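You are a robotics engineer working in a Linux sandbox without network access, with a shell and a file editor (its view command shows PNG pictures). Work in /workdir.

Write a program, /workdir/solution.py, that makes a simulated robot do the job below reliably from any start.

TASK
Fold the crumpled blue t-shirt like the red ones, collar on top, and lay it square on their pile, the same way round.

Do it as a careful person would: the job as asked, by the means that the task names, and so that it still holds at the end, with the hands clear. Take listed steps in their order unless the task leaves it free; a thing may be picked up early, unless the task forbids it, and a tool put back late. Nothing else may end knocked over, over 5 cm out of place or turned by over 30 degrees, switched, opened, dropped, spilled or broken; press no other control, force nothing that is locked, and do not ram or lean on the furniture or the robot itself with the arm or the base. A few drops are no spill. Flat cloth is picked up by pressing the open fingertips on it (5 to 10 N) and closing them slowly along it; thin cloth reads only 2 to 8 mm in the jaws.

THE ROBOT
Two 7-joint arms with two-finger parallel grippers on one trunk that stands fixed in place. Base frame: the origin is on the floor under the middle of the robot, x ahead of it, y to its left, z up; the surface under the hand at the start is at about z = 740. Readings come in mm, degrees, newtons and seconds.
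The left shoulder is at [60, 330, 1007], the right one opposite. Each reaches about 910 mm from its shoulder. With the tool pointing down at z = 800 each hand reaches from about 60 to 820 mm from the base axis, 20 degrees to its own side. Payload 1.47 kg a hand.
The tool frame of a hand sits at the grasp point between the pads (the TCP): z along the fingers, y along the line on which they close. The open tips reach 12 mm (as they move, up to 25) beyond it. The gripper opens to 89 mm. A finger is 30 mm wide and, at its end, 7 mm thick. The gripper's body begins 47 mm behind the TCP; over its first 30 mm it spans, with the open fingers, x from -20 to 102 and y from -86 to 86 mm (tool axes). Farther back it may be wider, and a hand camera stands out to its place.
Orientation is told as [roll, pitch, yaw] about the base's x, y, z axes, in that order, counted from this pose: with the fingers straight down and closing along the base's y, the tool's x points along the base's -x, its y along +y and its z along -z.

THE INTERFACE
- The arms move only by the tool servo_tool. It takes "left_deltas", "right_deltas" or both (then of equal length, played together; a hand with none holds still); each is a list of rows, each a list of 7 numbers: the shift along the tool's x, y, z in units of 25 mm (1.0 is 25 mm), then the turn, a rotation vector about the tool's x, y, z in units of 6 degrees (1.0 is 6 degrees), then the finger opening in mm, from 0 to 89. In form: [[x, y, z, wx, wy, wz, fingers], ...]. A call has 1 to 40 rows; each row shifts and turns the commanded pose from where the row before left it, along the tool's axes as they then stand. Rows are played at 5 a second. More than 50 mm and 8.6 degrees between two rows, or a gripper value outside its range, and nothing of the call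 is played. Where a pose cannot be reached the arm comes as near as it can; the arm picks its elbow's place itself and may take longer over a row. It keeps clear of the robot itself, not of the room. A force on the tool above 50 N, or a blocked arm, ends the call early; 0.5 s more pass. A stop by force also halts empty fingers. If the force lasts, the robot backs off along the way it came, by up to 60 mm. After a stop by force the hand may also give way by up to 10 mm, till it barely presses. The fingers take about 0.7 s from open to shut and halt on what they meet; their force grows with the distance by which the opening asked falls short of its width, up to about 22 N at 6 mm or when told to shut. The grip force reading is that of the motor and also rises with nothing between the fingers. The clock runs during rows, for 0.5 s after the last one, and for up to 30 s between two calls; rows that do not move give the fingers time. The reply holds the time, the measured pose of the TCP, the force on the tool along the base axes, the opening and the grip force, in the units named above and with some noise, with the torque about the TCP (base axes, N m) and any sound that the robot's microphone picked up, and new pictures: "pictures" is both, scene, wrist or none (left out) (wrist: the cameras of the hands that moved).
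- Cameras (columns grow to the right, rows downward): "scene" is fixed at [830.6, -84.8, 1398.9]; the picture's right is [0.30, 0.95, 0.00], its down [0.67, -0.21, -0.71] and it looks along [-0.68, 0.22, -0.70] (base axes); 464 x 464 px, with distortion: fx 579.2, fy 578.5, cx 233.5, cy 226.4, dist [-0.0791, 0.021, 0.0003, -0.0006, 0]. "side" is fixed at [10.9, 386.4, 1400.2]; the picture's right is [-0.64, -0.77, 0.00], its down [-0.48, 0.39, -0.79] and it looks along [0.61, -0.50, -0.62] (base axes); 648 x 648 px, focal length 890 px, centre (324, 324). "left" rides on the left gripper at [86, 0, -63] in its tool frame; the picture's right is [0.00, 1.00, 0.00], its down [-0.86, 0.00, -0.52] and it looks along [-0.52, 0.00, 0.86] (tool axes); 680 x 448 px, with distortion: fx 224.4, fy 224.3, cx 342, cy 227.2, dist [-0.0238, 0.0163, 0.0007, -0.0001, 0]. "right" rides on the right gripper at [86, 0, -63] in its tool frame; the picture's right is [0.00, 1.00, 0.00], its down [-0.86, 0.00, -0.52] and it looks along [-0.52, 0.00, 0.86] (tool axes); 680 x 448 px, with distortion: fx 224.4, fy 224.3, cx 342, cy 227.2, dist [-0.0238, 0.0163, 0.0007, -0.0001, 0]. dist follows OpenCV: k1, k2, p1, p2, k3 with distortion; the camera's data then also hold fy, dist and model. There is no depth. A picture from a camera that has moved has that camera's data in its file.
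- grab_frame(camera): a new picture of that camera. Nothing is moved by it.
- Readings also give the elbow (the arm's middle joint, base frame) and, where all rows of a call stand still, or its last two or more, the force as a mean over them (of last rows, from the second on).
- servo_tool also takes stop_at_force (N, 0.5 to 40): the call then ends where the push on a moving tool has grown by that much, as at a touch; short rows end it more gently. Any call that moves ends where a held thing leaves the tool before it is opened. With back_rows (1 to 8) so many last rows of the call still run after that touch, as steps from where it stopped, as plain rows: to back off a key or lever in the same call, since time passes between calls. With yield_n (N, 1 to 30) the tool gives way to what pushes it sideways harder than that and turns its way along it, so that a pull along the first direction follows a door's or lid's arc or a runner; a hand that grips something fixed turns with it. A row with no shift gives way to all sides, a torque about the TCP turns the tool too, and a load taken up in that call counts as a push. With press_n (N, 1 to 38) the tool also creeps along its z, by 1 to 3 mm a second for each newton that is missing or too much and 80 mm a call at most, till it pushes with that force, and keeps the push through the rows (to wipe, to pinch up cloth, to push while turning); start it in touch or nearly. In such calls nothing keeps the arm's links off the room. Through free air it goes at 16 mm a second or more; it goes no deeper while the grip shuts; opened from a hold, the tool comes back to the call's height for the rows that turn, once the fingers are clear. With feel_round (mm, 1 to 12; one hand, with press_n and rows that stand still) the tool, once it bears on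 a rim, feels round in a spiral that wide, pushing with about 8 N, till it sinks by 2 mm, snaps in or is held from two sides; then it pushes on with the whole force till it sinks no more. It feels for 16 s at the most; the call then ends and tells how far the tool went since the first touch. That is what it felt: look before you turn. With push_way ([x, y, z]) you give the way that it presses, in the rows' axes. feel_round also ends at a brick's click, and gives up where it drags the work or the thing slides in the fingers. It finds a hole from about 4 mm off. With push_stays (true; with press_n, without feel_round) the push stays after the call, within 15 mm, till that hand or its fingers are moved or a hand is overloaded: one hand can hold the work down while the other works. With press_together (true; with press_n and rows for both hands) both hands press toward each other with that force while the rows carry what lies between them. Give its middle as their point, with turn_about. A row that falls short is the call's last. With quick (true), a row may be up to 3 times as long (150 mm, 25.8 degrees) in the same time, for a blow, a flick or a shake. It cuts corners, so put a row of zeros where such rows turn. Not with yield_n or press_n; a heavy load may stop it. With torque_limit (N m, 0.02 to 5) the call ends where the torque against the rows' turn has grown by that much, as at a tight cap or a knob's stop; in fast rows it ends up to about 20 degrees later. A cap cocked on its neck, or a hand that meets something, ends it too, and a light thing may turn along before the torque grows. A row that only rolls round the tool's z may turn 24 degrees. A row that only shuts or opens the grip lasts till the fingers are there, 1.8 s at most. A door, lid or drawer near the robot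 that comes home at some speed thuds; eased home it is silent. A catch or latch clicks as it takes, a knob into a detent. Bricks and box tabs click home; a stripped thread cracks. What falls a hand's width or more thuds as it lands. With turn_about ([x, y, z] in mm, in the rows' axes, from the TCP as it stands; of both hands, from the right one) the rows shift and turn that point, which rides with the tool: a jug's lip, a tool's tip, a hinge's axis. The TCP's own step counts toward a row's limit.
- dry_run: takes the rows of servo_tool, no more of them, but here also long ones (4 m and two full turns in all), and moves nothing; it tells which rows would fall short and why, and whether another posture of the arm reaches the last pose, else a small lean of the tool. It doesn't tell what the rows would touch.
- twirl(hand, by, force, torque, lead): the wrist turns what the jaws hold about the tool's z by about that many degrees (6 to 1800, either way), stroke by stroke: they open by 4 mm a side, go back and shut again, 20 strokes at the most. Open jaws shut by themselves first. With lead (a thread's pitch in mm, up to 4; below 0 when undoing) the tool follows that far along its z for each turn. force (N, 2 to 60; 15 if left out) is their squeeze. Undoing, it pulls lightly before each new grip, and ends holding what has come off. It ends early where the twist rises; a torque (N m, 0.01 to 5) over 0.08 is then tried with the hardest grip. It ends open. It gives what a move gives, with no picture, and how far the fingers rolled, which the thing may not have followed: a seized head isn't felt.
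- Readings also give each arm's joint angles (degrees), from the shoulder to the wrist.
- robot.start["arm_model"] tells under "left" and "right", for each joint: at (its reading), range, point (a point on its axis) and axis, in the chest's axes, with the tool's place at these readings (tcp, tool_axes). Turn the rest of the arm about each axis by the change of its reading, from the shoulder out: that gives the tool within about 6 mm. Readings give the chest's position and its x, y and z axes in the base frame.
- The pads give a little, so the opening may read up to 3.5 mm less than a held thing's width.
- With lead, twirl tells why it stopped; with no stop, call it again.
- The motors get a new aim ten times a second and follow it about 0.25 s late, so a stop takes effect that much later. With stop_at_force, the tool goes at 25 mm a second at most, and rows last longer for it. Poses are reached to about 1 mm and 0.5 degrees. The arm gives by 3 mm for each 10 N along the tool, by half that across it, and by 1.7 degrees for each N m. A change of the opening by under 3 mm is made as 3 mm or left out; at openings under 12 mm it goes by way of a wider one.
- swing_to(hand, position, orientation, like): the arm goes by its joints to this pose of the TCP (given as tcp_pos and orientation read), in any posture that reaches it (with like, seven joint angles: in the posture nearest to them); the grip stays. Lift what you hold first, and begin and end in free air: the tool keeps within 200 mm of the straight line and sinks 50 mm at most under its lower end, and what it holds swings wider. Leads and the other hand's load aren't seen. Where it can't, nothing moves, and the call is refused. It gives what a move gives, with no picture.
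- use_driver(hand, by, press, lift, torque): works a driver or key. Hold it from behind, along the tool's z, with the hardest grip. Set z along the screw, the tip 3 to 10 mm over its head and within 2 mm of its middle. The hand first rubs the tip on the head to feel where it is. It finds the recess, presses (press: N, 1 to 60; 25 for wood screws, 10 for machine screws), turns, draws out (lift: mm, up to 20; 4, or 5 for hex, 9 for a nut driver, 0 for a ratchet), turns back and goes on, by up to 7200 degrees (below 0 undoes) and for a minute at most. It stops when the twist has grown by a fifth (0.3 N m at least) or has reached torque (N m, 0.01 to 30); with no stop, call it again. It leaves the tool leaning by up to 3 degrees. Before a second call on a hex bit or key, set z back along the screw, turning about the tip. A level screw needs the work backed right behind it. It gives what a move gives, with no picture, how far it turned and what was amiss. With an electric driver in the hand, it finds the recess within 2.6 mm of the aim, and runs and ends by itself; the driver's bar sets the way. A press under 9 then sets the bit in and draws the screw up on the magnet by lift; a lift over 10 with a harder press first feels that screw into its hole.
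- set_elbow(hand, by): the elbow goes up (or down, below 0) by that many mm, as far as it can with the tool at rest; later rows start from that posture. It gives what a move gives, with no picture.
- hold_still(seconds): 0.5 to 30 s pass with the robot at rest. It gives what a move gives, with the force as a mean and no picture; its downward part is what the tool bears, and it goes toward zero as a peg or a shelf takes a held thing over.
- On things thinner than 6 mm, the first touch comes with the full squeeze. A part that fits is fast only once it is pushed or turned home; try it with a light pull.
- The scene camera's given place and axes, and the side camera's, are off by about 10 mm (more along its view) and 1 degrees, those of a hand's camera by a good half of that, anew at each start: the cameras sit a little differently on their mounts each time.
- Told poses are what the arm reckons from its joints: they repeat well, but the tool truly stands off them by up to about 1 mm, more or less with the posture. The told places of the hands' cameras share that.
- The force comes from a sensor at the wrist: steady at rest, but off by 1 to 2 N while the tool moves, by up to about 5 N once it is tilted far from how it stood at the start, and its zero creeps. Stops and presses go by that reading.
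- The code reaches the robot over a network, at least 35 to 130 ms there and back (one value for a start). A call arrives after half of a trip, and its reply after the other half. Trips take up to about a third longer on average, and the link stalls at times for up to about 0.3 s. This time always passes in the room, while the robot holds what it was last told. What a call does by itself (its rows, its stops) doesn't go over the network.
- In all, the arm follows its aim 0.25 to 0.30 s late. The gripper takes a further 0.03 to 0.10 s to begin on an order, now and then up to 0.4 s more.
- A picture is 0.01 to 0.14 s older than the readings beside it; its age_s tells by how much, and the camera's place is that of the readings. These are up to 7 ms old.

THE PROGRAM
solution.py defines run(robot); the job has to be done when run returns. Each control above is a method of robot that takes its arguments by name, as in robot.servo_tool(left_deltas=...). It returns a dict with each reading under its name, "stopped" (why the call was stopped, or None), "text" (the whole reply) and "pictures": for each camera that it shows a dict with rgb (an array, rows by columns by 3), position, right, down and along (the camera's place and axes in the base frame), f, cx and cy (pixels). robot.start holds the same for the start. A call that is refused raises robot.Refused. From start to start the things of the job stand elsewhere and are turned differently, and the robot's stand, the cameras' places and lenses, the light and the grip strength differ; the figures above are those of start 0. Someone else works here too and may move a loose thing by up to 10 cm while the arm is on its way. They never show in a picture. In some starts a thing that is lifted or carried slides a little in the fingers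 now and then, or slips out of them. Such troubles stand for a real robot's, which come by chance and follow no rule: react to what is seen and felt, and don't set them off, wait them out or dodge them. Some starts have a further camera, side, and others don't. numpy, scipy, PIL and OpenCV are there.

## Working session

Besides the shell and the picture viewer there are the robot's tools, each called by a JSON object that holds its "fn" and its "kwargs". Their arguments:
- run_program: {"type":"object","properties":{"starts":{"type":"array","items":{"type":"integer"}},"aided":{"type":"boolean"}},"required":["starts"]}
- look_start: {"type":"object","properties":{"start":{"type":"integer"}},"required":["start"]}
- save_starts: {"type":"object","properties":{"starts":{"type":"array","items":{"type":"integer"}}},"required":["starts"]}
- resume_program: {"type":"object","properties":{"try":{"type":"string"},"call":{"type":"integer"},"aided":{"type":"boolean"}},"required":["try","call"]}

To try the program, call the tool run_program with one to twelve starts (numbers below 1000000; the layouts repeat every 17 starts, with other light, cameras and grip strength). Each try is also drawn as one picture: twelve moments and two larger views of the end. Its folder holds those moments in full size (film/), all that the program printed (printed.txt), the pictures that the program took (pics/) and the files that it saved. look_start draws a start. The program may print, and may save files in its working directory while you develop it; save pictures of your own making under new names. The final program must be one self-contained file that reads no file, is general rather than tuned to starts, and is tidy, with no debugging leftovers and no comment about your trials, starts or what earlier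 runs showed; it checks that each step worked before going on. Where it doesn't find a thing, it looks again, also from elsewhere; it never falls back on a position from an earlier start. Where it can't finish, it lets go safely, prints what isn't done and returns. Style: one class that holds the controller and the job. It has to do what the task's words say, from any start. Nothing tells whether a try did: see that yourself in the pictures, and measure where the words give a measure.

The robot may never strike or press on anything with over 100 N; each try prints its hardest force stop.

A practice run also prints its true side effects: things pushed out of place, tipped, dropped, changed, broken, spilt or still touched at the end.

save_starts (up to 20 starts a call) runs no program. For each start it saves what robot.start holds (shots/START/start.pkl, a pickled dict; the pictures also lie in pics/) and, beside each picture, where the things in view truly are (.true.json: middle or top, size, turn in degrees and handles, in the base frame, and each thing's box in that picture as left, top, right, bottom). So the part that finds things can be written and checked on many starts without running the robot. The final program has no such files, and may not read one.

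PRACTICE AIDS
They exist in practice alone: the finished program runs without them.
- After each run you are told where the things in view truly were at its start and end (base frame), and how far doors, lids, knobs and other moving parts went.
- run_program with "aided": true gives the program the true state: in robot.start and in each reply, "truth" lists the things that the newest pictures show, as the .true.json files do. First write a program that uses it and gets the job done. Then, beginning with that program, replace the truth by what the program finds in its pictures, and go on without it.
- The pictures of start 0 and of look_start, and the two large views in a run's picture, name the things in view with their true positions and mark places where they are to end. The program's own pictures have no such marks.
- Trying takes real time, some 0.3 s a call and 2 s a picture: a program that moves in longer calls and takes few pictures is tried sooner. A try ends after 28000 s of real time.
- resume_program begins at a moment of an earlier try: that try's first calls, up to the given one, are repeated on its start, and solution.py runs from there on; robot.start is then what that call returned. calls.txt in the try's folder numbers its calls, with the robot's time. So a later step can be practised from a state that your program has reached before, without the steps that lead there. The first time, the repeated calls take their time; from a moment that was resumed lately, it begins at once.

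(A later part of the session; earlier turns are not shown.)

```bash
cd /workdir && wc -l src/*.py && cat src/a_head.py src/b_ctrl.py
```

```text
  108 src/a_head.py
  286 src/b_ctrl.py
  180 src/c_see.py
  308 src/d_spread.py
   91 src/dev.py
  305 src/e_fold.py
 1278 total
"""Spread out a crumpled t-shirt, fold it like those on the pile and lay it on top of them.

Lengths are in mm and angles in degrees, in the base frame. A pose is the array
[x, y, z, heading, lean_x, lean_y, opening]: the point between the fingertips, the way
in which the hand's camera stands out, the way and angle by which the wrist leans from
upright, and the opening of the fingers.
"""
from collections import Counter
from copy import copy
from types import SimpleNamespace

import cv2
import numpy as np
from scipy import ndimage
from scipy.optimize import least_squares, minimize
from scipy.spatial.distance import cdist
from scipy.spatial.transform import Rotation

SIDE = {'left': 1, 'right': -1}
OTHER = {'left': 'right', 'right': 'left'}
SHOULDER = {hand: np.array([60.0, 330.0 * side, 1007.0]) for hand, side in SIDE.items()}
TABLE = 740.0
TIP = 24.5                  # the nearly shut fingertips lie this far beyond the TCP
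UPPER_ARM, FOREARM = 298.0, 351.0
REACH = 170.0, 632.0        # least and greatest span from the shoulder to the forearm's end
ROOM = 105.0                # least distance between the middle lines of the two arms
TWIST = 166.0               # greatest turn of a hand from facing away from its shoulder
CAMERA = np.array([86.0, 0.0, -63.0])
FINGER_MARKS = np.array([[14, -48.8, 12], [-14.8, -44.7, 12], [14, 48.8, 12], [-14.8, 44.7, 12]])

FAST = dict(step=110, turn=22, quick=True)
STEADY = dict(step=44, turn=8)
GENTLE = dict(step=32, turn=8)

CELL = 2.0                  # plan views: columns run along x, rows along y
CORNER = np.array([100.0, -1100.0])
GRID = CORNER + CELL * np.stack(np.meshgrid(np.arange(500), np.arange(1000)), -1)

# Half the outline of the flat shirt: (from the hem toward the collar, from the middle outward).
HALF_OUTLINE = [(0, 157), (252, 157), (252, 195), (330, 228), (392, 145), (432, 49), (424, 0)]
OUTLINE = np.array(HALF_OUTLINE + [(v, -u) for v, u in HALF_OUTLINE[-2::-1]], float)
LENGTH = 432.0

ATTEMPTS = 4                # times that the shirt is spread and folded, at the most
LAYS = 10                   # times that it is hung and laid in one spreading, at the most


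def unit(vector):
    return np.asarray(vector, float) / np.linalg.norm(vector)


def way(angle):
    return np.array([np.cos(np.radians(angle)), np.sin(np.radians(angle))])


def angle_of(vector):
    return np.degrees(np.arctan2(vector[1], vector[0]))


def left_of(vector):
    return np.array([-vector[1], vector[0]])


def wrap(angle, turn=360):
    return (angle + turn / 2) % turn - turn / 2


def tool_frame(pose):
    """The TCP and the tool's axes (as columns) at a pose."""
    turn = Rotation.from_rotvec([-pose[5], pose[4], 0], degrees=True)
    axes = (turn * Rotation.from_euler('z', pose[3], degrees=True)).as_matrix() * [1, -1, -1]
    return pose[:3] - TIP * axes[:, 2], axes


def project(picture, points):
    """Pixels of base-frame points; (-9, -9) for those far outside the picture."""
    ray = (points - picture['position']) @ np.array([picture[k] for k in ('right', 'down', 'along')]).T
    x, y = (ray[..., k] / np.maximum(ray[..., 2], 1.0) for k in (0, 1))
    k1, k2, p1, p2, k3 = picture.get('dist', (0, 0, 0, 0, 0))
    r2 = x * x + y * y
    gain = 1 + r2 * (k1 + r2 * (k2 + r2 * k3))
    column = picture['cx'] + picture['f'] * (x * gain + 2 * p1 * x * y + p2 * (r2 + 2 * x * x))
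    row = picture['cy'] + picture.get('fy', picture['f']) * (y * gain + 2 * p2 * x * y + p1 * (r2 + 2 * y * y))
    return np.where((r2 < 4)[..., None], np.stack([column, row], -1), -9.0)


def remounted(picture, error):
    """The picture with its camera shifted and turned by error, given in the camera's axes."""
    axes = np.array([picture[k] for k in ('right', 'down', 'along')]).T
    right, down, along = (axes @ Rotation.from_rotvec(error[3:], degrees=True).as_matrix()).T
    return dict(picture, position=picture['position'] + axes @ error[:3], right=right, down=down, along=along)


def largest_patch(mask):
    labels, count = ndimage.label(mask)
    return labels == 1 + np.argmax(np.bincount(labels.ravel())[1:]) if count else mask


def area(mask):
    return mask.sum() * CELL ** 2


def mask_at(mask, points):
    """The values of a plan view's mask at points of the table."""
    cells = np.moveaxis((points - CORNER) / CELL, -1, 0)[::-1]
    return ndimage.map_coordinates(mask.astype(np.float32), cells, order=1) > 0.5


class ShirtFolder:
    """Drives both arms and does the job."""

    def __init__(self, robot):
        self.robot = robot
        self.now = robot.start
        self.aim = {hand: self.measured(hand, 89.0) for hand in SIDE}
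        self.mount = {hand: np.zeros(6) for hand in SIDE}
        self.pile = None
        self.table_edge = None
        self.free_side = 1      # side of the pile on which the work is done; 1 is the left
        self.middle = 0.0       # y of the working place beside the pile
        self.collar_x = None    # x of the collar when the shirt lies ready to be folded
        self.trailing = None    # the way in which the free corners of the shirt were left to trail
        self.slack = 0          # by how much the checks are eased in later attempts

    # ------------------------------------------------------------------ moving

    def measured(self, hand, opening):
        """The pose that the newest readings tell."""
        tcp = np.array(self.now[hand + '_tcp_pos'], float)
        axes = Rotation.from_euler('xyz', self.now[hand + '_orientation'], degrees=True).as_matrix() * [-1, 1, -1]
        back = -axes[:, 2]
        lean = back[:2] / max(np.linalg.norm(back[:2]), 1e-9) * np.degrees(np.arccos(np.clip(back[2], -1, 1)))
        heading = angle_of(Rotation.from_rotvec([lean[1], -lean[0], 0], degrees=True).apply(axes[:, 0]))
        wound = angle_of(tcp - SHOULDER[hand]) + SIDE[hand] * self.now[hand + '_joint angles'][6]
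        return np.r_[tcp + TIP * axes[:, 2], wound + wrap(heading - wound), lean, opening]

    def force(self, hand):
        return np.array(self.now[hand + '_wrist_force'], float)

    def holds(self, hand):
        return self.aim[hand][6] == 0 and 1.8 < self.now[hand + '_gripper_width'] < 30

    @staticmethod
    def wrist_joints(hand, pose):
        """Where the wrist's two joints are at a pose: the one on the tool's axis and the one at the forearm's end."""
        tcp, axes = tool_frame(pose)
        wrist = tcp - 247 * axes[:, 2]
        home = SHOULDER[hand] - wrist
        return wrist, wrist + 76 * unit(home - (home @ axes[:, 2]) * axes[:, 2])

    def in_reach(self, hand, pose):
        return REACH[0] < np.linalg.norm(self.wrist_joints(hand, pose)[1] - SHOULDER[hand]) < REACH[1]

    def arm_points(self, hand, pose):
        """Points along the arm at a pose, from the camera to the shoulder, with the elbow up."""
        tcp, axes = tool_frame(pose)
        wrist, forearm = self.wrist_joints(hand, pose)
        span, ahead = np.linalg.norm(forearm - SHOULDER[hand]), unit(forearm - SHOULDER[hand])
        along = min((UPPER_ARM ** 2 - FOREARM ** 2 + span ** 2) / (2 * span), UPPER_ARM)
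        elbow = SHOULDER[hand] + along * ahead + np.sqrt(UPPER_ARM ** 2 - along ** 2) * unit([0, 0, 1] - ahead[2] * ahead)
        chain = [tcp + 0.7 * axes @ CAMERA, tcp - 80 * axes[:, 2], wrist, forearm, elbow, SHOULDER[hand]]
        return np.concatenate([np.linspace(a, b, 14) for a, b in zip(chain, chain[1:])])

    @staticmethod
    def pose(point, height, heading, lean=(0, 0), opening=0):
        """The pose whose lowest fingertip corner is at that height over the table."""
        pose = np.r_[point, TABLE + height, heading, lean, opening].astype(float)
        pose[2] += 14 * abs(tool_frame(pose)[1][2, 0])
        return pose

    def reaching(self, hand, point, height, heading, lean=(0, 0), opening=0):
        """Like pose, with the wrist leaning toward its shoulder, or away from it, as far as the reach asks."""
        home = SHOULDER[hand][:2] - point
        home = unit(home) * (1 if np.linalg.norm(home) > 330 else -1)
        for extra in range(0, 80, 2):
            pose = self.pose(point, height, heading, lean + extra * home, opening)
            if self.in_reach(hand, pose) or np.linalg.norm(pose[4:6]) > (66 if height < 150 else 80):
                break
        return pose

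    def shifted(self, hand, shift, opening=None):
        """The hand's pose after a shift, leaning as far as the reach then asks."""
        pose = self.aim[hand]
        height = pose[2] - self.pose(pose[:2], 0, pose[3], pose[4:6])[2]
        return self.reaching(hand, pose[:2] + shift[:2], height + shift[2], pose[3], pose[4:6],
                             pose[6] if opening is None else opening)

    def play(self, tracks, pressing=False, **options):
        """Play one pose a row. True if the hands got to the last one."""
        for first in range(0, len(next(iter(tracks.values()))), 40):
            rows = {}
            for hand, track in tracks.items():
                rows[hand + '_deltas'] = []
                tcp, axes = tool_frame(self.aim[hand])
                for pose in track[first:first + 40]:
                    next_tcp, next_axes = tool_frame(pose)
                    turn = Rotation.from_matrix(axes.T @ next_axes).as_rotvec(degrees=True)
                    rows[hand + '_deltas'].append(np.r_[(next_tcp - tcp) @ axes / 25, turn / 6, pose[6]].tolist())
                    tcp, axes = next_tcp, next_axes
            self.now = self.robot.servo_tool(**rows, **options)
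            arrived = not self.now['stopped']
            for hand, track in tracks.items():
                told = track[first:first + 40][-1]
                off = self.measured(hand, told[6]) - told
                if self.now['stopped'] or np.abs(off).max() > (15 if pressing else 4):
                    self.aim[hand] = told + off
                else:
                    self.aim[hand] = told if pressing else told + 0.6 * off
                arrived = arrived and np.abs(off).max() < 20
            if not arrived:
                return False
        return True

    def go(self, ways, step, turn, **options):
        """Move through waypoints, the hands in step with each other."""
        count = max(len(poses) for poses in ways.values())
        ways = {hand: np.array([self.aim[hand]] + poses + poses[-1:] * (count - len(poses)))
                for hand, poses in ways.items()}
        tracks = {hand: [] for hand in ways}
        for k in range(count):
            legs = [poses[k + 1] - poses[k] for poses in ways.values()]
            rows = max(max(np.linalg.norm(leg[:3]) / step, np.linalg.norm(leg[3:6]) / turn) for leg in legs)
            rows = max(1, int(np.ceil(rows)))
            for hand, poses in ways.items():
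                part = np.linspace(poses[k], poses[k + 1], rows + 1)[1:]
                part[:, 6] = poses[k + 1][6]
                tracks[hand] += list(part)
        return self.play(tracks, **options)

    def unwind(self):
        """Swing an empty arm back into its plain posture if its joints have wound up against each other."""
        joints = {hand: self.now[hand + '_joint angles'] for hand in SIDE}
        wound = [hand for hand in SIDE if max(abs(joints[hand][2]), abs(joints[hand][4])) > 70 or joints[hand][5] < 0]
        if wound:
            self.go({hand: [self.clear_of_table(hand), self.parked(hand)] for hand in SIDE}, **FAST)
        for hand in wound:
            tcp = tool_frame(self.parked(hand))[0]
            turn = float(-SIDE[hand] * angle_of(tcp - SHOULDER[hand]))
            try:
                self.now = self.robot.swing_to(hand=hand, position=tcp.tolist(), orientation=[0, 0, 180],
                                               like=[turn, -27, 0, 133, 0, 74, turn])
            except self.robot.Refused:
                continue
            self.aim[hand] = self.measured(hand, self.aim[hand][6])

    def clear_of_table(self, hand, height=130):
        return self.shifted(hand, [0, 0, max(0, TABLE + height - self.aim[hand][2])])

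    def parked(self, hand):
        return self.pose([400, np.clip(self.middle + 370 * SIDE[hand], -620, 620)], 260, 0, opening=89)

    def view_pose(self, hand, point):
        """The pose from which the hand's camera has about 600 mm of table round the point in view."""
        for extra in range(40):
            tilt = 14 + min(extra, 12)
            camera = np.r_[point[0] + 12 - 11 * (tilt - 14), point[1], TABLE + 530]
            camera += 12 * max(0, extra - 12) * unit(SHOULDER[hand] - camera)
            pose = np.array([0, 0, 0, 0, -tilt, 0, 89.0])
            tcp, axes = tool_frame(pose)
            pose[:3] = camera - tcp - axes @ CAMERA
            if self.in_reach(hand, pose):
                break
        return pose

    # ------------------------------------------------------------------ gripping

    def off_pile(self, points):
        """How far points lie outside the pile's outline; below 0 inside it."""
        along = way(self.pile.angle)
        local = np.abs((points - self.pile.centre) @ np.array([along, left_of(along)]).T)
        return (local - [self.pile.length / 2 + 6, self.pile.width / 2 + 6]).max(-1)

    def grip_posture(self, hand, spot, roll=4):
        """Heading and lean with which the fingers close across the spot's edge, the outer one lowest; or None.

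        The hand tilts about its closing line where the spot is far; if that is not
        enough, the closing line gives way.
        """
        if self.off_pile(spot.edge + np.outer([28, -spot.depth], spot.out)).min() < 0:
            return None
        ahead = angle_of(spot.edge - SHOULDER[hand][:2])
        wish = ahead if spot.heading is None else np.clip(spot.heading, ahead - TWIST + 90, ahead + TWIST - 90)
        square = wish + wrap(angle_of(spot.out) + 90 - wish, 180)
        options = [(abs(swing - spot.swing) + 0.7 * (tilt - spot.tilt) + 0.6 * more, swing, tilt, more)
                   for swing in range(-70, 71, 10) for tilt in range(spot.tilt, 57, 4) for more in (0, 8, 16)
                   if abs(square + swing - ahead) <= TWIST]
        for _, swing, tilt, more in sorted(options):
            across = left_of(way(square + swing))
            lean = -tilt * way(square + swing) + min(roll + more, 24) * across * np.sign(across @ spot.out)
            if self.in_reach(hand, self.pose(spot.edge + (22 - spot.depth) * spot.out, 0, square + swing, lean)):
                return square + swing, lean
        return None

    def can_take(self, spots):
        """Whether both hands reach their spots, and can lift them, with room between the arms."""
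        postures = {hand: self.grip_posture(hand, spot) for hand, spot in spots.items()}
        return all(postures.values()) and all(cdist(*(
            self.arm_points(hand, self.pose(spot.edge - 36 * spot.out, height, *postures[hand]))
            for hand, spot in spots.items())).min() > ROOM for height in (0, 90))

    def find_edge(self, hand, spot, within=25):
        """The spot's edge as the hand's newest picture shows it; None if it isn't there any more."""
        steps = np.arange(-within - 20.0, within + 21)
        points = spot.edge + steps[:, None, None] * spot.out + np.linspace(-12, 12, 13)[:, None] * left_of(spot.out)
        blue = self.colours(self.now['pictures'][hand], hand, points, spot.thick).blue
        inside = np.nonzero(blue.sum(1) >= 3)[0]
        if len(inside) == 0 or abs(steps[inside[-1]]) > within:
            return None
        return spot.edge + steps[inside[-1]] * spot.out

    def pinch(self, spots, width=48):
        """Take the cloth by its edge, one spot for each hand. True if every hand holds it.

        The inner finger pins the cloth at the spot's depth while the outer one slides in
        along the table and turns the edge up.
        """
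        postures = {hand: self.grip_posture(hand, spot, np.degrees(spot.thick / width)) for hand, spot in spots.items()}
        if not all(postures.values()):
            return False

        def at(hand, opening, height):
            spot, (heading, lean) = spots[hand], postures[hand]
            axes = tool_frame(self.pose(spot.edge, 0, heading, lean))[1]
            outward = axes[:, 1] * np.sign(axes[:2, 1] @ spot.out)
            point = spot.edge - spot.depth * spot.out + outward[:2] * opening / 2
            point = point + axes[:2, 0] * np.clip(56 * axes[2, 0], -14, 14)
            return self.pose(point, height + abs(outward[2]) * opening / 2, heading, lean, opening)

        self.unwind()
        ways = {}
        for hand in SIDE:
            if hand in spots:
                hover = at(hand, width, 75)
                beside = self.reaching(hand, hover[:2] + [0, 70 * SIDE[hand]], 145, hover[3], hover[4:6], width)
                ways[hand] = [self.clear_of_table(hand), beside, hover]
            else:
                ways[hand] = [self.clear_of_table(hand), self.parked(hand)]
        if not self.go(ways, **FAST, pictures='wrist'):
            return False
        for hand, spot in spots.items():
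            edge = self.find_edge(hand, spot)
            if edge is None:
                return False
            overhang = self.table_edge + 4 - (edge + (width - spot.depth) * spot.out)[0]
            spot.edge = edge + [np.clip(overhang, 0, 90), 0]

        idle = {hand: self.force(hand)[2] for hand in spots}
        low = {hand: -1.5 for hand in spots}
        tracks = {hand: [*np.linspace(self.aim[hand], at(hand, width, 24), 4)[1:],
                         *(at(hand, width, height) for height in (8, 1, -1.5, -1.5))] for hand in spots}
        for _ in range(7):
            if not self.play(tracks, pressing=True):
                return False
            pushes = {hand: self.force(hand)[2] - idle[hand] for hand in spots}
            if all(3 < push < 9 for push in pushes.values()):
                break
            for hand, push in pushes.items():
                low[hand] += 0.7 * (push > 9) - 1.1 * (push < 3)
            tracks = {hand: [at(hand, width, low[hand])] for hand in spots}
        shares = np.r_[np.linspace(1, 0, 5), 0]
        tracks = {hand: [np.r_[at(hand, width * ahead, low[hand] + (1 - ahead) ** 2 * spot.ease)[:6], width * share]
                         for share, ahead in zip(shares, np.r_[shares[1:], 0])] for hand, spot in spots.items()}
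        return self.play(tracks, pressing=True) and all(self.holds(hand) for hand in spots)

    def grab(self, hand, point):
        """Feel down onto the cloth at the point and pinch up what lies there. True if the hand holds it."""
        def at(height):
            return self.reaching(hand, point, height, angle_of(point - SHOULDER[hand][:2]), opening=56)

        self.unwind()
        other = OTHER[hand]
        if not self.go({hand: [self.clear_of_table(hand, 170), at(170), at(100)],
                        other: [self.clear_of_table(other), self.parked(other)]}, **FAST):
            return False
        self.go({hand: [at(-8)]}, step=10, turn=8, stop_at_force=4)
        self.play({hand: [np.r_[self.aim[hand][:6], opening] for opening in (56, 56, 48, 40, 32, 24, 16, 0, 0)]}, press_n=8)
        return self.holds(hand)

    def let_go(self):
        """Open the fingers that are shut and take the hands up."""
        ways = {hand: [self.shifted(hand, [0, 0, 2], 40), self.shifted(hand, [0, 0, 6], 40),
                       self.shifted(hand, [0, 0, 70], 40)] for hand in SIDE if self.aim[hand][6] == 0}
        if ways:
            self.go(ways, **STEADY)

    @staticmethod
    def spot(edge, out, depth=26, thick=3, heading=None, swing=0, tilt=0, ease=1):
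        """A place to grip: a point of the edge, the way out from the cloth, and the posture wished for.

        The inner finger is set down depth inside the edge, and the hand rises by ease as it shuts.
        """
        return SimpleNamespace(edge=edge, out=unit(out), depth=depth, thick=thick,
                               heading=heading, swing=swing, tilt=tilt, ease=ease)
```

```bash
cd /workdir && cat src/c_see.py
```

```text
    # ------------------------------------------------------------------ seeing

    def calibrate(self, hand, picture):
        """Find how the camera sits on its mount from where it sees the open fingertips."""
        zoom, origin = 4, np.array([int(picture['cx']) - 190, int(picture['cy']) + 15])
        crop = picture['rgb'][origin[1]:origin[1] + 130, origin[0]:origin[0] + 380].max(2).astype(np.float32)
        light = cv2.resize(crop, None, fx=zoom, fy=zoom, interpolation=cv2.INTER_CUBIC)
        black = np.percentile(light, 8)
        darker = light < (ndimage.maximum_filter(light, 6 * zoom + 1) + black) / 2
        marks = []
        for side in (-1, 1):
            finger = largest_patch((light < black + 22) & (side * (np.arange(380 * zoom) - 190 * zoom) > 0))
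            rows, columns = np.nonzero(finger | darker & ndimage.maximum_filter(finger, 3 * zoom + 1))
            if len(rows) == 0:
                return False
            end = rows < rows.min() + 65 * zoom
            inmost = (side * columns[end]).min()
            marks += [(columns[rows < rows.min() + 2 * zoom].mean(), rows.min()),
                      (side * inmost, rows[end & (side * columns < inmost + 1.5 * zoom)].mean())]
        marks = (np.array(marks) + 0.5) / zoom - 0.5 + origin
        tcp, axes = tool_frame(self.measured(hand, 89))
        weight = np.array([[1.5, 2.5], [2.5, 0.75]] * 2)
        fit = least_squares(lambda error: np.r_[
            ((project(remounted(picture, error), tcp + FINGER_MARKS @ axes.T) - marks) * weight).ravel(),
            error / [4, 4, 8, 0.6, 0.6, 0.6]], np.zeros(6))
        if fit.cost < 20:
            self.mount[hand] = fit.x
        return fit.cost < 20

    def colours(self, picture, hand, points, height):
        """What colour the picture shows at points that lie that high over the table."""
        rgb = cv2.GaussianBlur(picture['rgb'], (3, 3), 0).astype(np.float32)
        pale = rgb[::4, ::4].reshape(-1, 3)
        pale = pale[(pale.max(1) > 60) & (pale.min(1) > 0.66 * pale.max(1))]
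        if len(pale):
            rgb *= 150 / np.median(pale, 0)
        points = np.concatenate([points, np.full(points.shape[:2] + (1,), TABLE + height)], -1)
        pixels = project(remounted(picture, self.mount[hand]), points).astype(np.float32)
        r, g, b = np.moveaxis(cv2.remap(rgb, pixels, None, cv2.INTER_LINEAR), -1, 0)
        bright = np.maximum(np.maximum(r, g), b)
        return SimpleNamespace(
            blue=(b - r > 0.22 * (b + r + 20)) & (b > 1.05 * g),
            red=(r - g > 0.22 * (r + g + 20)) & (r > 1.9 * b),
            yellow=(g - b > 0.42 * (g + b + 20)) & (r > g) & (g > 0.66 * r),
            bare=(bright > 75) & (np.minimum(np.minimum(r, g), b) > 0.78 * bright),
            seen=bright > 0)

    def shirt_in(self, picture, hand, height=4):
        """The blue shirt in plan view, or None."""
        plan = self.colours(picture, hand, GRID, height)
        mask = largest_patch(ndimage.binary_opening(plan.blue))
        if area(mask) < 8000:
            return None
        yellow = plan.yellow & ndimage.maximum_filter(mask, 21)
        mask |= ndimage.binary_closing(mask | yellow, iterations=3) & ndimage.maximum_filter(yellow, 9)
        mask = largest_patch(ndimage.binary_fill_holes(mask))
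        rim = cv2.findContours(mask.astype(np.uint8), cv2.RETR_EXTERNAL, cv2.CHAIN_APPROX_NONE)[0][0]
        return SimpleNamespace(mask=mask, rim=CORNER + CELL * rim[:, 0], centre=GRID[mask].mean(0),
                               face_up=area(yellow) > 120, mark=GRID[yellow].mean(0) if yellow.any() else None,
                               whole=not (ndimage.binary_dilation(mask, iterations=3) & ~plan.seen).any())

    def picture_of(self, point):
        """A picture from above by the nearer hand, with the other one out of the way."""
        hand = 'left' if point[1] > 0 else 'right'
        for _ in range(3):
            self.unwind()
            if self.go({each: [self.clear_of_table(each), self.view_pose(each, point) if each == hand else self.parked(each)]
                        for each in SIDE}, **FAST):
                break
        return self.robot.grab_frame(camera=hand)['pictures'][hand], hand

    def look(self, point, height=4):
        """Look down on the shirt, which is thought to be near the point."""
        guesses = [point + shift for shift in ((0, 0), (0, 300), (0, -300), (-150, 0), (150, 0))]
        for attempt in range(5):
            point = guesses.pop(0)
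            picture, hand = self.picture_of(point)
            if self.follow_pile(picture, hand, 35):
                self.choose_place()
            shirt = self.shirt_in(picture, hand, height)
            if shirt is not None:
                middle = (shirt.rim.min(0) + shirt.rim.max(0)) / 2
                if attempt > 1 or shirt.whole and np.abs(middle - point).max() < 130:
                    return shirt
                guesses.insert(0, middle)
        raise RuntimeError('the blue shirt is not to be seen')

    def print_in(self, picture, hand):
        """Place, turn and size of the yellow print on the pile, or None."""
        plan = self.colours(picture, hand, GRID, 41)
        mask = largest_patch(plan.yellow & ndimage.binary_fill_holes(plan.red | ~plan.seen)
                             & ndimage.maximum_filter(plan.red, 21))
        mask = ndimage.binary_fill_holes(mask)
        if not 2000 < area(mask) < 5000:
            return None
        (xx, xy), (_, yy) = np.cov(GRID[mask].T)
        return SimpleNamespace(centre=GRID[mask].mean(0), angle=angle_of([xx - yy, 2 * xy]) / 2, area=area(mask))

    def pile_in(self, picture, hand):
        """The pile of red shirts: its middle, the way its collar points and its print, or None."""
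        mark = self.print_in(picture, hand)
        if mark is None:
            return None
        plan = self.colours(picture, hand, GRID, 34)
        near = np.linalg.norm(GRID - mark.centre, axis=-1) < 230
        mask = largest_patch(ndimage.binary_opening(ndimage.binary_fill_holes(plan.red & near), iterations=4))
        if not 30000 < area(mask) < 52000:
            return None
        centre, size, turn = cv2.minAreaRect(GRID[mask].astype(np.float32))
        offset = np.array(centre) - mark.centre
        angle = angle_of(offset) + wrap(turn - angle_of(offset), 90)
        return SimpleNamespace(centre=mark.centre + (offset @ way(angle)) * way(angle), angle=angle, mark=mark,
                               length=max(size), width=min(size))

    def follow_pile(self, picture, hand, least):
        """Take note if the picture shows that the pile's print has moved by more than least. True if so."""
        mark, pile = self.print_in(picture, hand), self.pile
        if mark is None or mark.area < 0.85 * pile.mark.area or np.linalg.norm(mark.centre - pile.mark.centre) < least:
            return False
        pile.angle += wrap(mark.angle - pile.mark.angle, 180)
        pile.centre = mark.centre + np.linalg.norm(pile.centre - pile.mark.centre) * way(pile.angle)
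        pile.mark = mark
        return True

    def edge_in(self, picture, hand, y):
        """x of the table's near edge, or None."""
        xs = np.arange(self.pile.centre[0] + 100, 60, -2.0)
        points = np.stack(np.meshgrid(xs, y + np.arange(-150.0, 151, 10)), -1)
        plan = self.colours(picture, hand, points, 0)
        off = ~(plan.bare | plan.blue) & plan.seen
        beyond = np.nonzero(ndimage.minimum_filter1d(off.mean(0), 9, origin=-4) > 0.7)[0]
        return xs[beyond[0]] if len(beyond) else None

    @staticmethod
    def match_outline(shirt):
        """Lay the flat shirt's outline over what is seen: overlap (0 to 1), hem middle, way to the collar."""
        points = GRID[::3, ::3][shirt.mask[::3, ::3]]
        pattern = np.zeros((480, 480), np.uint8)
        cv2.fillPoly(pattern, [np.round(OUTLINE + [20, 240]).astype(np.int32)], 1)
        smooth = cv2.GaussianBlur(pattern.astype(np.float32), (0, 0), 4)
        middle = np.argwhere(pattern)[:, 1].mean() - 20

        def miss(guess):
            along = way(guess[2])
            local = (points - guess[:2]) @ np.array([left_of(along), along]).T + [240, 20]
            both = ndimage.map_coordinates(smooth, local.T, order=1).sum() * (3 * CELL) ** 2
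            return -both / (pattern.sum() + area(shirt.mask) - both)

        guesses = sorted((np.r_[shirt.centre - middle * way(turn), turn] for turn in range(0, 360, 12)), key=miss)
        best = min((minimize(miss, guess, method='Nelder-Mead', options=dict(
            initial_simplex=guess + np.vstack([np.zeros(3), np.diag([20, 20, 5])]), xatol=0.5, fatol=1e-3))
            for guess in guesses[:6]), key=lambda result: result.fun)
        return SimpleNamespace(overlap=-best.fun, hem=best.x[:2], along=way(best.x[2]))

    @staticmethod
    def profile(shirt, origin, along):
        """The shirt's edges in a frame with v from origin along that way and u to the left of it.

        sides(a, b) gives the two outermost u for each v from a to b, ends(a, b) the two
        outermost v for each u from a to b; they are 0 where there is no cloth.
        """
        v, u = np.meshgrid(np.arange(-150.0, 600), np.arange(-320.0, 321))
        cloth = mask_at(shirt.mask, origin + v[..., None] * along + u[..., None] * left_of(along))

        def extremes(values, axis, first):
            table = np.array([np.where(cloth, values, 1e4).min(axis), np.where(cloth, values, -1e4).max(axis)])
            table[:, ~cloth.any(axis)] = 0
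            return lambda a, b: table[:, int(a) - first:int(b) - first + 1]

        return SimpleNamespace(sides=extremes(u, 0, -150), ends=extremes(v, 1, -320),
                               at=lambda v, u: origin + v * along + u * left_of(along))

    @staticmethod
    def extreme(shirt, out):
        """The point of the shirt that lies farthest out that way."""
        depth = shirt.rim @ out
        front = shirt.rim[depth > depth.max() - 5]
        front = front[np.linalg.norm(front - shirt.rim[depth.argmax()], axis=1) < 45].mean(0)
        return front + (depth.max() - front @ out) * out
```

```bash
cd /workdir && cat src/d_spread.py
```

```text
    # ------------------------------------------------------------------ spreading out

    def survey(self):
        """Set up the cameras, find the pile and choose the working place. Gives where the shirt is."""
        pictures = self.now['pictures']
        uncalibrated = [hand for hand in SIDE if not self.calibrate(hand, pictures[hand])]
        shirts = [self.shirt_in(pictures[hand], hand, 20) for hand in SIDE]
        shirts = [shirt for shirt in shirts if shirt is not None]
        start = min(shirts, key=lambda shirt: area(shirt.mask)).centre if shirts else np.array([520.0, 0.0])
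        self.middle = start[1]
        picture, hand = self.find_pile([start + shift for shift in ((-60, -380), (-60, -700), (-60, 380), (-60, 0))])
        for each in uncalibrated:
            self.calibrate(each, self.robot.grab_frame(camera=each)['pictures'][each])
        x, y = self.pile.centre
        self.free_side = 1 if start[1] > y else -1
        self.table_edge = self.edge_in(picture, hand, y + 300 * self.free_side) or x - 130
        self.collar_x = max(self.table_edge + 30, 295)
        self.choose_place()
        return start

    def find_pile(self, guesses):
        """Look down on the pile at the guessed places in turn. Gives the picture that shows it."""
        for attempt in range(len(guesses) + 1):
            point = guesses.pop(0)
            picture, hand = self.picture_of(point)
            pile = self.pile_in(picture, hand)
            if pile is not None and (attempt > 1 or np.linalg.norm(pile.centre - point) < 170):
                self.pile = pile
                return picture, hand
            if pile is not None:
                guesses.insert(0, pile.centre)
            elif not guesses:
                break
        raise RuntimeError('the pile of red shirts is not to be seen')

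    def beside_pile(self, y, least, most):
        """The y nearest to the given one that lies between least and most from the pile's middle, on the free side."""
        return self.pile.centre[1] + self.free_side * np.clip(self.free_side * (y - self.pile.centre[1]), least, most)

    def choose_place(self):
        """Work next to the pile, as nearly between the arms as its place allows."""
        self.middle = self.beside_pile(0, 372, 510)

    def place(self, x=LENGTH / 2):
        """The point of the working place that lies that far beyond the collar."""
        return np.array([self.collar_x + x, self.middle])

    def line(self):
        """Middle, bearing and length of the line from the right fingertips to the left ones."""
        left, right = self.aim['left'][:2], self.aim['right'][:2]
        return (left + right) / 2, 90 + wrap(angle_of(left - right) - 90), np.linalg.norm(left - right)

    def twists(self):
        """How each hand is turned from square with that line."""
        return {hand: self.aim[hand][3] + 90 - self.line()[1] for hand in SIDE}

    def abreast(self, stations, span, twists=None):
        """Waypoints for both hands, span apart, at stations of (middle, bearing of their line, height).

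        With twists the hands turn along with their line; without them they face away from their shoulders.
        """
        ways = {hand: [] for hand in SIDE}
        for middle, bearing, height in stations:
            for hand, side in SIDE.items():
                point = middle + side * span / 2 * way(bearing)
                heading = bearing - 90 + twists[hand] if twists else angle_of(point - SHOULDER[hand][:2])
                ways[hand].append(self.reaching(hand, point, height, heading))
        return ways

    def carry(self, ways, pace=STEADY, **options):
        """Move what is held. True if every hand got there and still holds it."""
        return self.go(ways, **pace, **options) and all(self.holds(hand) for hand in ways)

    def lift(self, middle, bearing, height, twists=None):
        """Lift the cloth in both hands to that place, a little slack between them."""
        start, turn, span = self.line()
        count = 2 + int(abs(bearing - turn) // 30)
        stations = [(start + (middle - start) * k / count, turn + (bearing - turn) * k / count,
                     120 + (height - 120) * k / count) for k in range(1, count + 1)]
        ways = self.abreast(stations, max(0.88 * span, min(span, 170)), twists)
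        return self.carry({hand: [self.shifted(hand, np.r_[0.06 * (start - self.aim[hand][:2]), 90])] + ways[hand]
                           for hand in SIDE})

    def stretch(self, most):
        """Draw the hands apart till the cloth between them is just taut."""
        _, bearing, span = self.line()
        apart = np.r_[way(bearing), 0]
        for _ in range(3):
            before = (self.force('right') - self.force('left')) @ apart / 2
            if self.go({hand: [self.shifted(hand, side * (most - span) / 2 * apart)] for hand, side in SIDE.items()},
                       step=5, turn=8, stop_at_force=1.8):
                break
            span = self.line()[2]
            if span > most - 10 or (self.force('right') - self.force('left')) @ apart / 2 - before > 0.7:
                break
            if not all(self.holds(hand) for hand in SIDE):
                break
        return all(self.holds(hand) for hand in SIDE)

    def trail(self, hand):
        """Lift what one hand holds and trail it over the working place."""
        other = OTHER[hand]
        self.go({other: [self.shifted(other, [0, 0, 0], 60)] * 2 + [self.clear_of_table(other, 260)]}, **STEADY)
        self.go({other: [self.parked(other)], hand: [self.clear_of_table(hand, 420)]}, **STEADY)
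        self.go({hand: [self.reaching(hand, self.place(x), height, angle_of(self.place(x) - SHOULDER[hand][:2]))
                        for x, height in ((330, 450), (300, 380), (30, 25))]}, **STEADY)

    def put_down(self):
        """Lay down whatever hangs from a hand, and let go."""
        hanging = [hand for hand in SIDE if self.holds(hand) and self.aim[hand][2] > TABLE + 70]
        if hanging:
            self.trail(hanging[0])
        self.let_go()

    def fetch(self, shirt):
        """Bring the shirt onto the working place by any part of it that one hand can get at."""
        points = GRID[::4, ::4][ndimage.binary_erosion(shirt.mask, iterations=12)[::4, ::4]]
        points = points[(np.abs(self.off_pile(points) - 25) > 60) & (points[:, 0] > self.table_edge + 30)]
        for point in points[np.argsort(-np.linalg.norm(points - shirt.centre, axis=1))]:
            hand = 'left' if point[1] > 0 else 'right'
            if np.linalg.norm(point - SHOULDER[hand][:2]) < 800:
                if self.grab(hand, point):
                    self.trail(hand)
                return self.let_go()
        raise RuntimeError('the shirt lies out of reach')

    def draw_in(self, twists=None):
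        """Lay out what hangs from both hands, from the far end of the working place toward the robot. True if done."""
        path = ((455, 445), (455, 378), (385, 325), (110, 62), (62, 12))
        ways = self.abreast([(self.place(x), 90, height) for x, height in path], self.line()[2] - 8, twists)
        return self.carry(ways) and self.go({hand: self.stroke_off(hand, way(180), 40) for hand in SIDE}, **GENTLE)

    def draw_across(self):
        """Trail what hangs from both hands away from the pile. True if done.

        Its trailing corners end one behind the other, so that either hand can take either one.
        """
        middle, _, span = self.line()
        span, side = span - 16, self.free_side
        x, y = max(self.table_edge + 85, 350) + span / 2, self.beside_pile(30 * side, 215, 570)
        stations = [((middle + [x, y - 60 * side]) / 2, 90 + 40 * side, 490)]
        stations += [(np.array([x, y + on * side]), 90 + turn * side, height)
                     for on, turn, height in ((-60, 80, 490), (40, 80, 420), (160, 78, 280), (280, 66, 140))]
        done = self.carry(self.abreast(stations, span))
        if done:
            self.let_go()
        return done

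    def lay_by_tips(self, spots, across):
        """Hang the shirt from two of its tips and trail it out. True if done."""
        if not (self.pinch(spots) and self.lift(self.place(190), np.clip(self.line()[1], 70, 110), 480) and self.stretch(520)):
            return False
        span = self.line()[2]
        if across and span < 330:
            self.trailing = way(-90 * self.free_side)
            return self.draw_across()
        self.trailing = way(0) if span < 400 else None
        return self.draw_in()

    def lay_by_edge(self, spots):
        """Hang the shirt from two spots of one edge and lay it with that edge toward the robot. True if done."""
        if not self.pinch(spots):
            return False
        twists = self.twists()
        return self.lift(self.place(250), 90, 460, twists) and self.stretch(330) and self.draw_in(twists)

    def lay_by_hem(self, spots):
        """Hang the shirt from its hem's corners and draw it out flat, the hem away from the robot. True if done."""
        hanging, lying = ({hand: -turn * side for hand, side in SIDE.items()} for turn in (10, 45))
        if not (self.pinch(spots, 54) and self.lift(self.place(70), 90, 470, hanging) and self.stretch(330)):
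            return False
        span = min(self.line()[2] - 6, 282)
        path = ((-130, 450), (-130, 365), (-70, 340), (290, 70))
        ways = self.abreast([(self.place(x), 90, height) for x, height in path], span, hanging)
        last = self.abreast([(self.place(LENGTH - 30), 90, 12)], span, lying)
        return self.carry({hand: ways[hand] + last[hand] for hand in SIDE}) and self.go(
            {hand: [self.shifted(hand, [out, out * side, up], 30) for out, up in ((0, 0), (3, 0), (22, 0), (34, 70))]
             for hand, side in SIDE.items()}, **GENTLE)

    @staticmethod
    def hand_out(left, right):
        """The spots for the two hands. Hands close together turn their cameras apart."""
        spots = {'left': copy(left), 'right': copy(right)}
        for hand, spot in spots.items():
            away, ahead = spot.edge - spots[OTHER[hand]].edge, angle_of(spot.edge - SHOULDER[hand][:2])
            if np.linalg.norm(away) < 290 and unit(away) @ spot.out < 0.6:
                spot.heading = ahead + np.clip(wrap(angle_of(away) - ahead), -70, 70)
        return spots

    def either_way(self, first, second):
        """Both ways to hand out two spots, first that in which each hand takes the one more to its side."""
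        return sorted((self.hand_out(first, second), self.hand_out(second, first)), key=lambda spots: sum(
            np.linalg.norm(spot.edge - SHOULDER[hand][:2]) ** 2 for hand, spot in spots.items()))

    def hem_spots(self, shirt, hem_way):
        """Spots at the corners that point that way, handed out so that the shirt will be laid face down."""
        spots = {}
        for hand, side in SIDE.items():
            out = unit(hem_way + side * (-1 if shirt.face_up else 1) * left_of(hem_way))
            spots[hand] = self.spot(self.extreme(shirt, out), out, depth=28)
        line = spots['left'].edge - spots['right'].edge
        for hand, side in SIDE.items():
            spots[hand].heading = wrap(angle_of(line) - 90) - 45 * side
        return [spots] if 170 < np.linalg.norm(line) < 370 else []

    def shoulder_spots(self, shirt, edges, along):
        """Spots on the shoulders, handed out so that the shirt will be laid face down."""
        places = np.clip(np.median(edges.sides(345, 365), 1) + [25, -25], -125, 125)[::-1 if shirt.face_up else 1]
        return [self.hand_out(*(self.spot(edges.at(edges.ends(u - 10, u + 10)[1].max(), u), along, depth=24, ease=4)
                                for u in places))]

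    def flank_spots(self, edges, along, side, places, thick=3):
        """Choices of spots at two places along one side."""
        breadth = side * edges.sides(0, 400)[int(side > 0)]
        near, far = sorted((self.spot(edges.at(v, side * breadth[v - 12:v + 13].max()), side * left_of(along),
                                      thick=thick, ease=3) for v in places), key=lambda spot: spot.edge[0])
        near.tilt = 16 if far.edge[0] - near.edge[0] > 200 else 0
        return self.either_way(near, far)

    def tip_spots(self, shirt, far_apart):
        """Choices of spots at two tips of the shirt: its two ends, or neighbours about a hem's width apart."""
        hull = cv2.approxPolyDP(cv2.convexHull(shirt.rim.astype(np.float32)), 4 if far_apart else 22, True)[:, 0]
        if far_apart or len(hull) < 3:
            pairs = [max(((a, b) for a in hull for b in hull), key=lambda pair: np.linalg.norm(pair[0] - pair[1]))]
        else:
            pairs = sorted(zip(hull, np.roll(hull, 1, 0)), key=lambda pair: abs(np.linalg.norm(pair[0] - pair[1]) - 330))
        for pair in pairs[:3]:
            outs = [unit(tip - shirt.centre) for tip in pair]
            near = [SimpleNamespace(rim=shirt.rim[np.linalg.norm(shirt.rim - tip, axis=1) < 40]) for tip in pair]
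            if np.linalg.norm(pair[0] - pair[1]) > 170:
                yield from self.either_way(*(self.spot(self.extreme(part, out), out, ease=2) for part, out in zip(near, outs)))

    def ways_to_lay(self, shirt, used):
        """The ways to hang and lay the shirt next, best first, each with its choices of spots; used counts those taken.

        Hanging frees the edge opposite to the hands. So a shirt that lies open but not
        flat is taken by its shoulders, its hem and its better side in turn, one that is
        folded lengthwise by a long side, and any other by its tips.
        """
        fit = self.match_outline(shirt)
        centre, size, turn = cv2.minAreaRect(shirt.rim.astype(np.float32))
        if fit.overlap > 0.7:
            edges = self.profile(shirt, fit.hem, fit.along)
            breadths = np.abs(edges.sides(0, 340))
            better = 2 * (breadths[:, 30:200].min(1) + 0.3 * breadths[:, 200:].mean(1)).argmax() - 1
            ways = {'shoulders': self.shoulder_spots(shirt, edges, fit.along), 'hem': self.hem_spots(shirt, -fit.along),
                    'flank': self.flank_spots(edges, fit.along, better, (25, 320))}
            sleeves_out = breadths[:, 250:].max(1).min() > 170
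            rank = dict(shoulders=0, hem=0.1, flank=1.2 if fit.overlap > 0.85 else 0.2 if sleeves_out else -1.2)
            yield from sorted(ways.items(), key=lambda item: used[item[0]] + rank[item[0]])
        elif 395 < max(size) < 460 and min(size) < 310 and area(shirt.mask) > max(58000, 0.66 * np.prod(size)):
            along = way(180 + wrap(turn + 90 * (size[1] > size[0]), 180))
            edges = self.profile(shirt, centre - along * max(size) / 2, along)
            for side in (1, -1)[::1 if centre[1] > 0 else -1][::(-1) ** used['fold']]:
                yield 'fold', self.flank_spots(edges, along, side, (45, 360), thick=6)
        elif self.trailing is not None:
            yield 'trailing corners', self.hem_spots(shirt, self.trailing)
        bundle = area(shirt.mask) < 60000
        for far_apart in (bundle, not bundle):
            yield 'ends' if bundle else 'tips', self.tip_spots(shirt, far_apart)

    def next_lay(self, shirt, used):
        """The best way to lay the shirt that the hands can take without crossing, and its spots."""
        for how, choices in self.ways_to_lay(shirt, used):
            for spots in choices:
                if unit(spots['left'].edge - spots['right'].edge)[1] > -0.4 and self.can_take(spots):
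                    return how, spots
        return None, None

    def lies_ready(self, shirt, slack):
        """Whether the shirt lies flat, face down and square on the working place, to within slack."""
        fit = self.match_outline(shirt)
        if shirt.face_up or fit.overlap < 0.84 or fit.along[0] > -0.98 or abs(fit.hem[1] - self.middle) > 70:
            return False
        edges = self.profile(shirt, *self.fold_axis(shirt))
        shortfalls = [296 - np.diff(edges.sides(40, 200), axis=0).min(), 416 - edges.ends(-80, 80).max(),
                      np.abs(edges.ends(-115, 115)[0]).max() - 15, 175 - np.abs(edges.sides(250, 340)).max(1).min()]
        return max(shortfalls) < slack and self.off_pile(shirt.rim).min() > 28

    def spread(self, point):
        """Get the shirt flat and face down with its collar toward the robot. Gives it as it then lies."""
        used, failures = Counter(), 0
        for _ in range(LAYS + 1):
            shirt = self.look(point)
            if self.lies_ready(shirt, self.slack + 3 * max(0, used['shoulders'] + used['flank'] + used['hem'] - 1)):
                return shirt
            how, spots = self.next_lay(shirt, used)
            point, trailing, self.trailing = self.place(), self.trailing, None
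            if how is None or failures > 1 or area(shirt.mask & (self.off_pile(GRID) < 0)) > 3000:
                self.fetch(shirt)
                failures = 0
                continue
            used[how] += 1
            if how in ('ends', 'tips'):
                done = self.lay_by_tips(spots, across=how == 'ends')
            else:
                done = self.lay_by_hem(spots) if how in ('hem', 'trailing corners') else self.lay_by_edge(spots)
            if done:
                failures = 0
                if self.trailing is not None:
                    point = np.array([point[0], self.line()[0][1] + 100 * self.trailing[1]])
                continue
            lifted = any(self.aim[hand][6] == 0 and self.aim[hand][2] > TABLE + 40 for hand in SIDE)
            point, self.trailing = (point, None) if lifted else (shirt.centre, trailing)
            self.put_down()
            failures += 1
        raise RuntimeError('the shirt could not be spread out')
```

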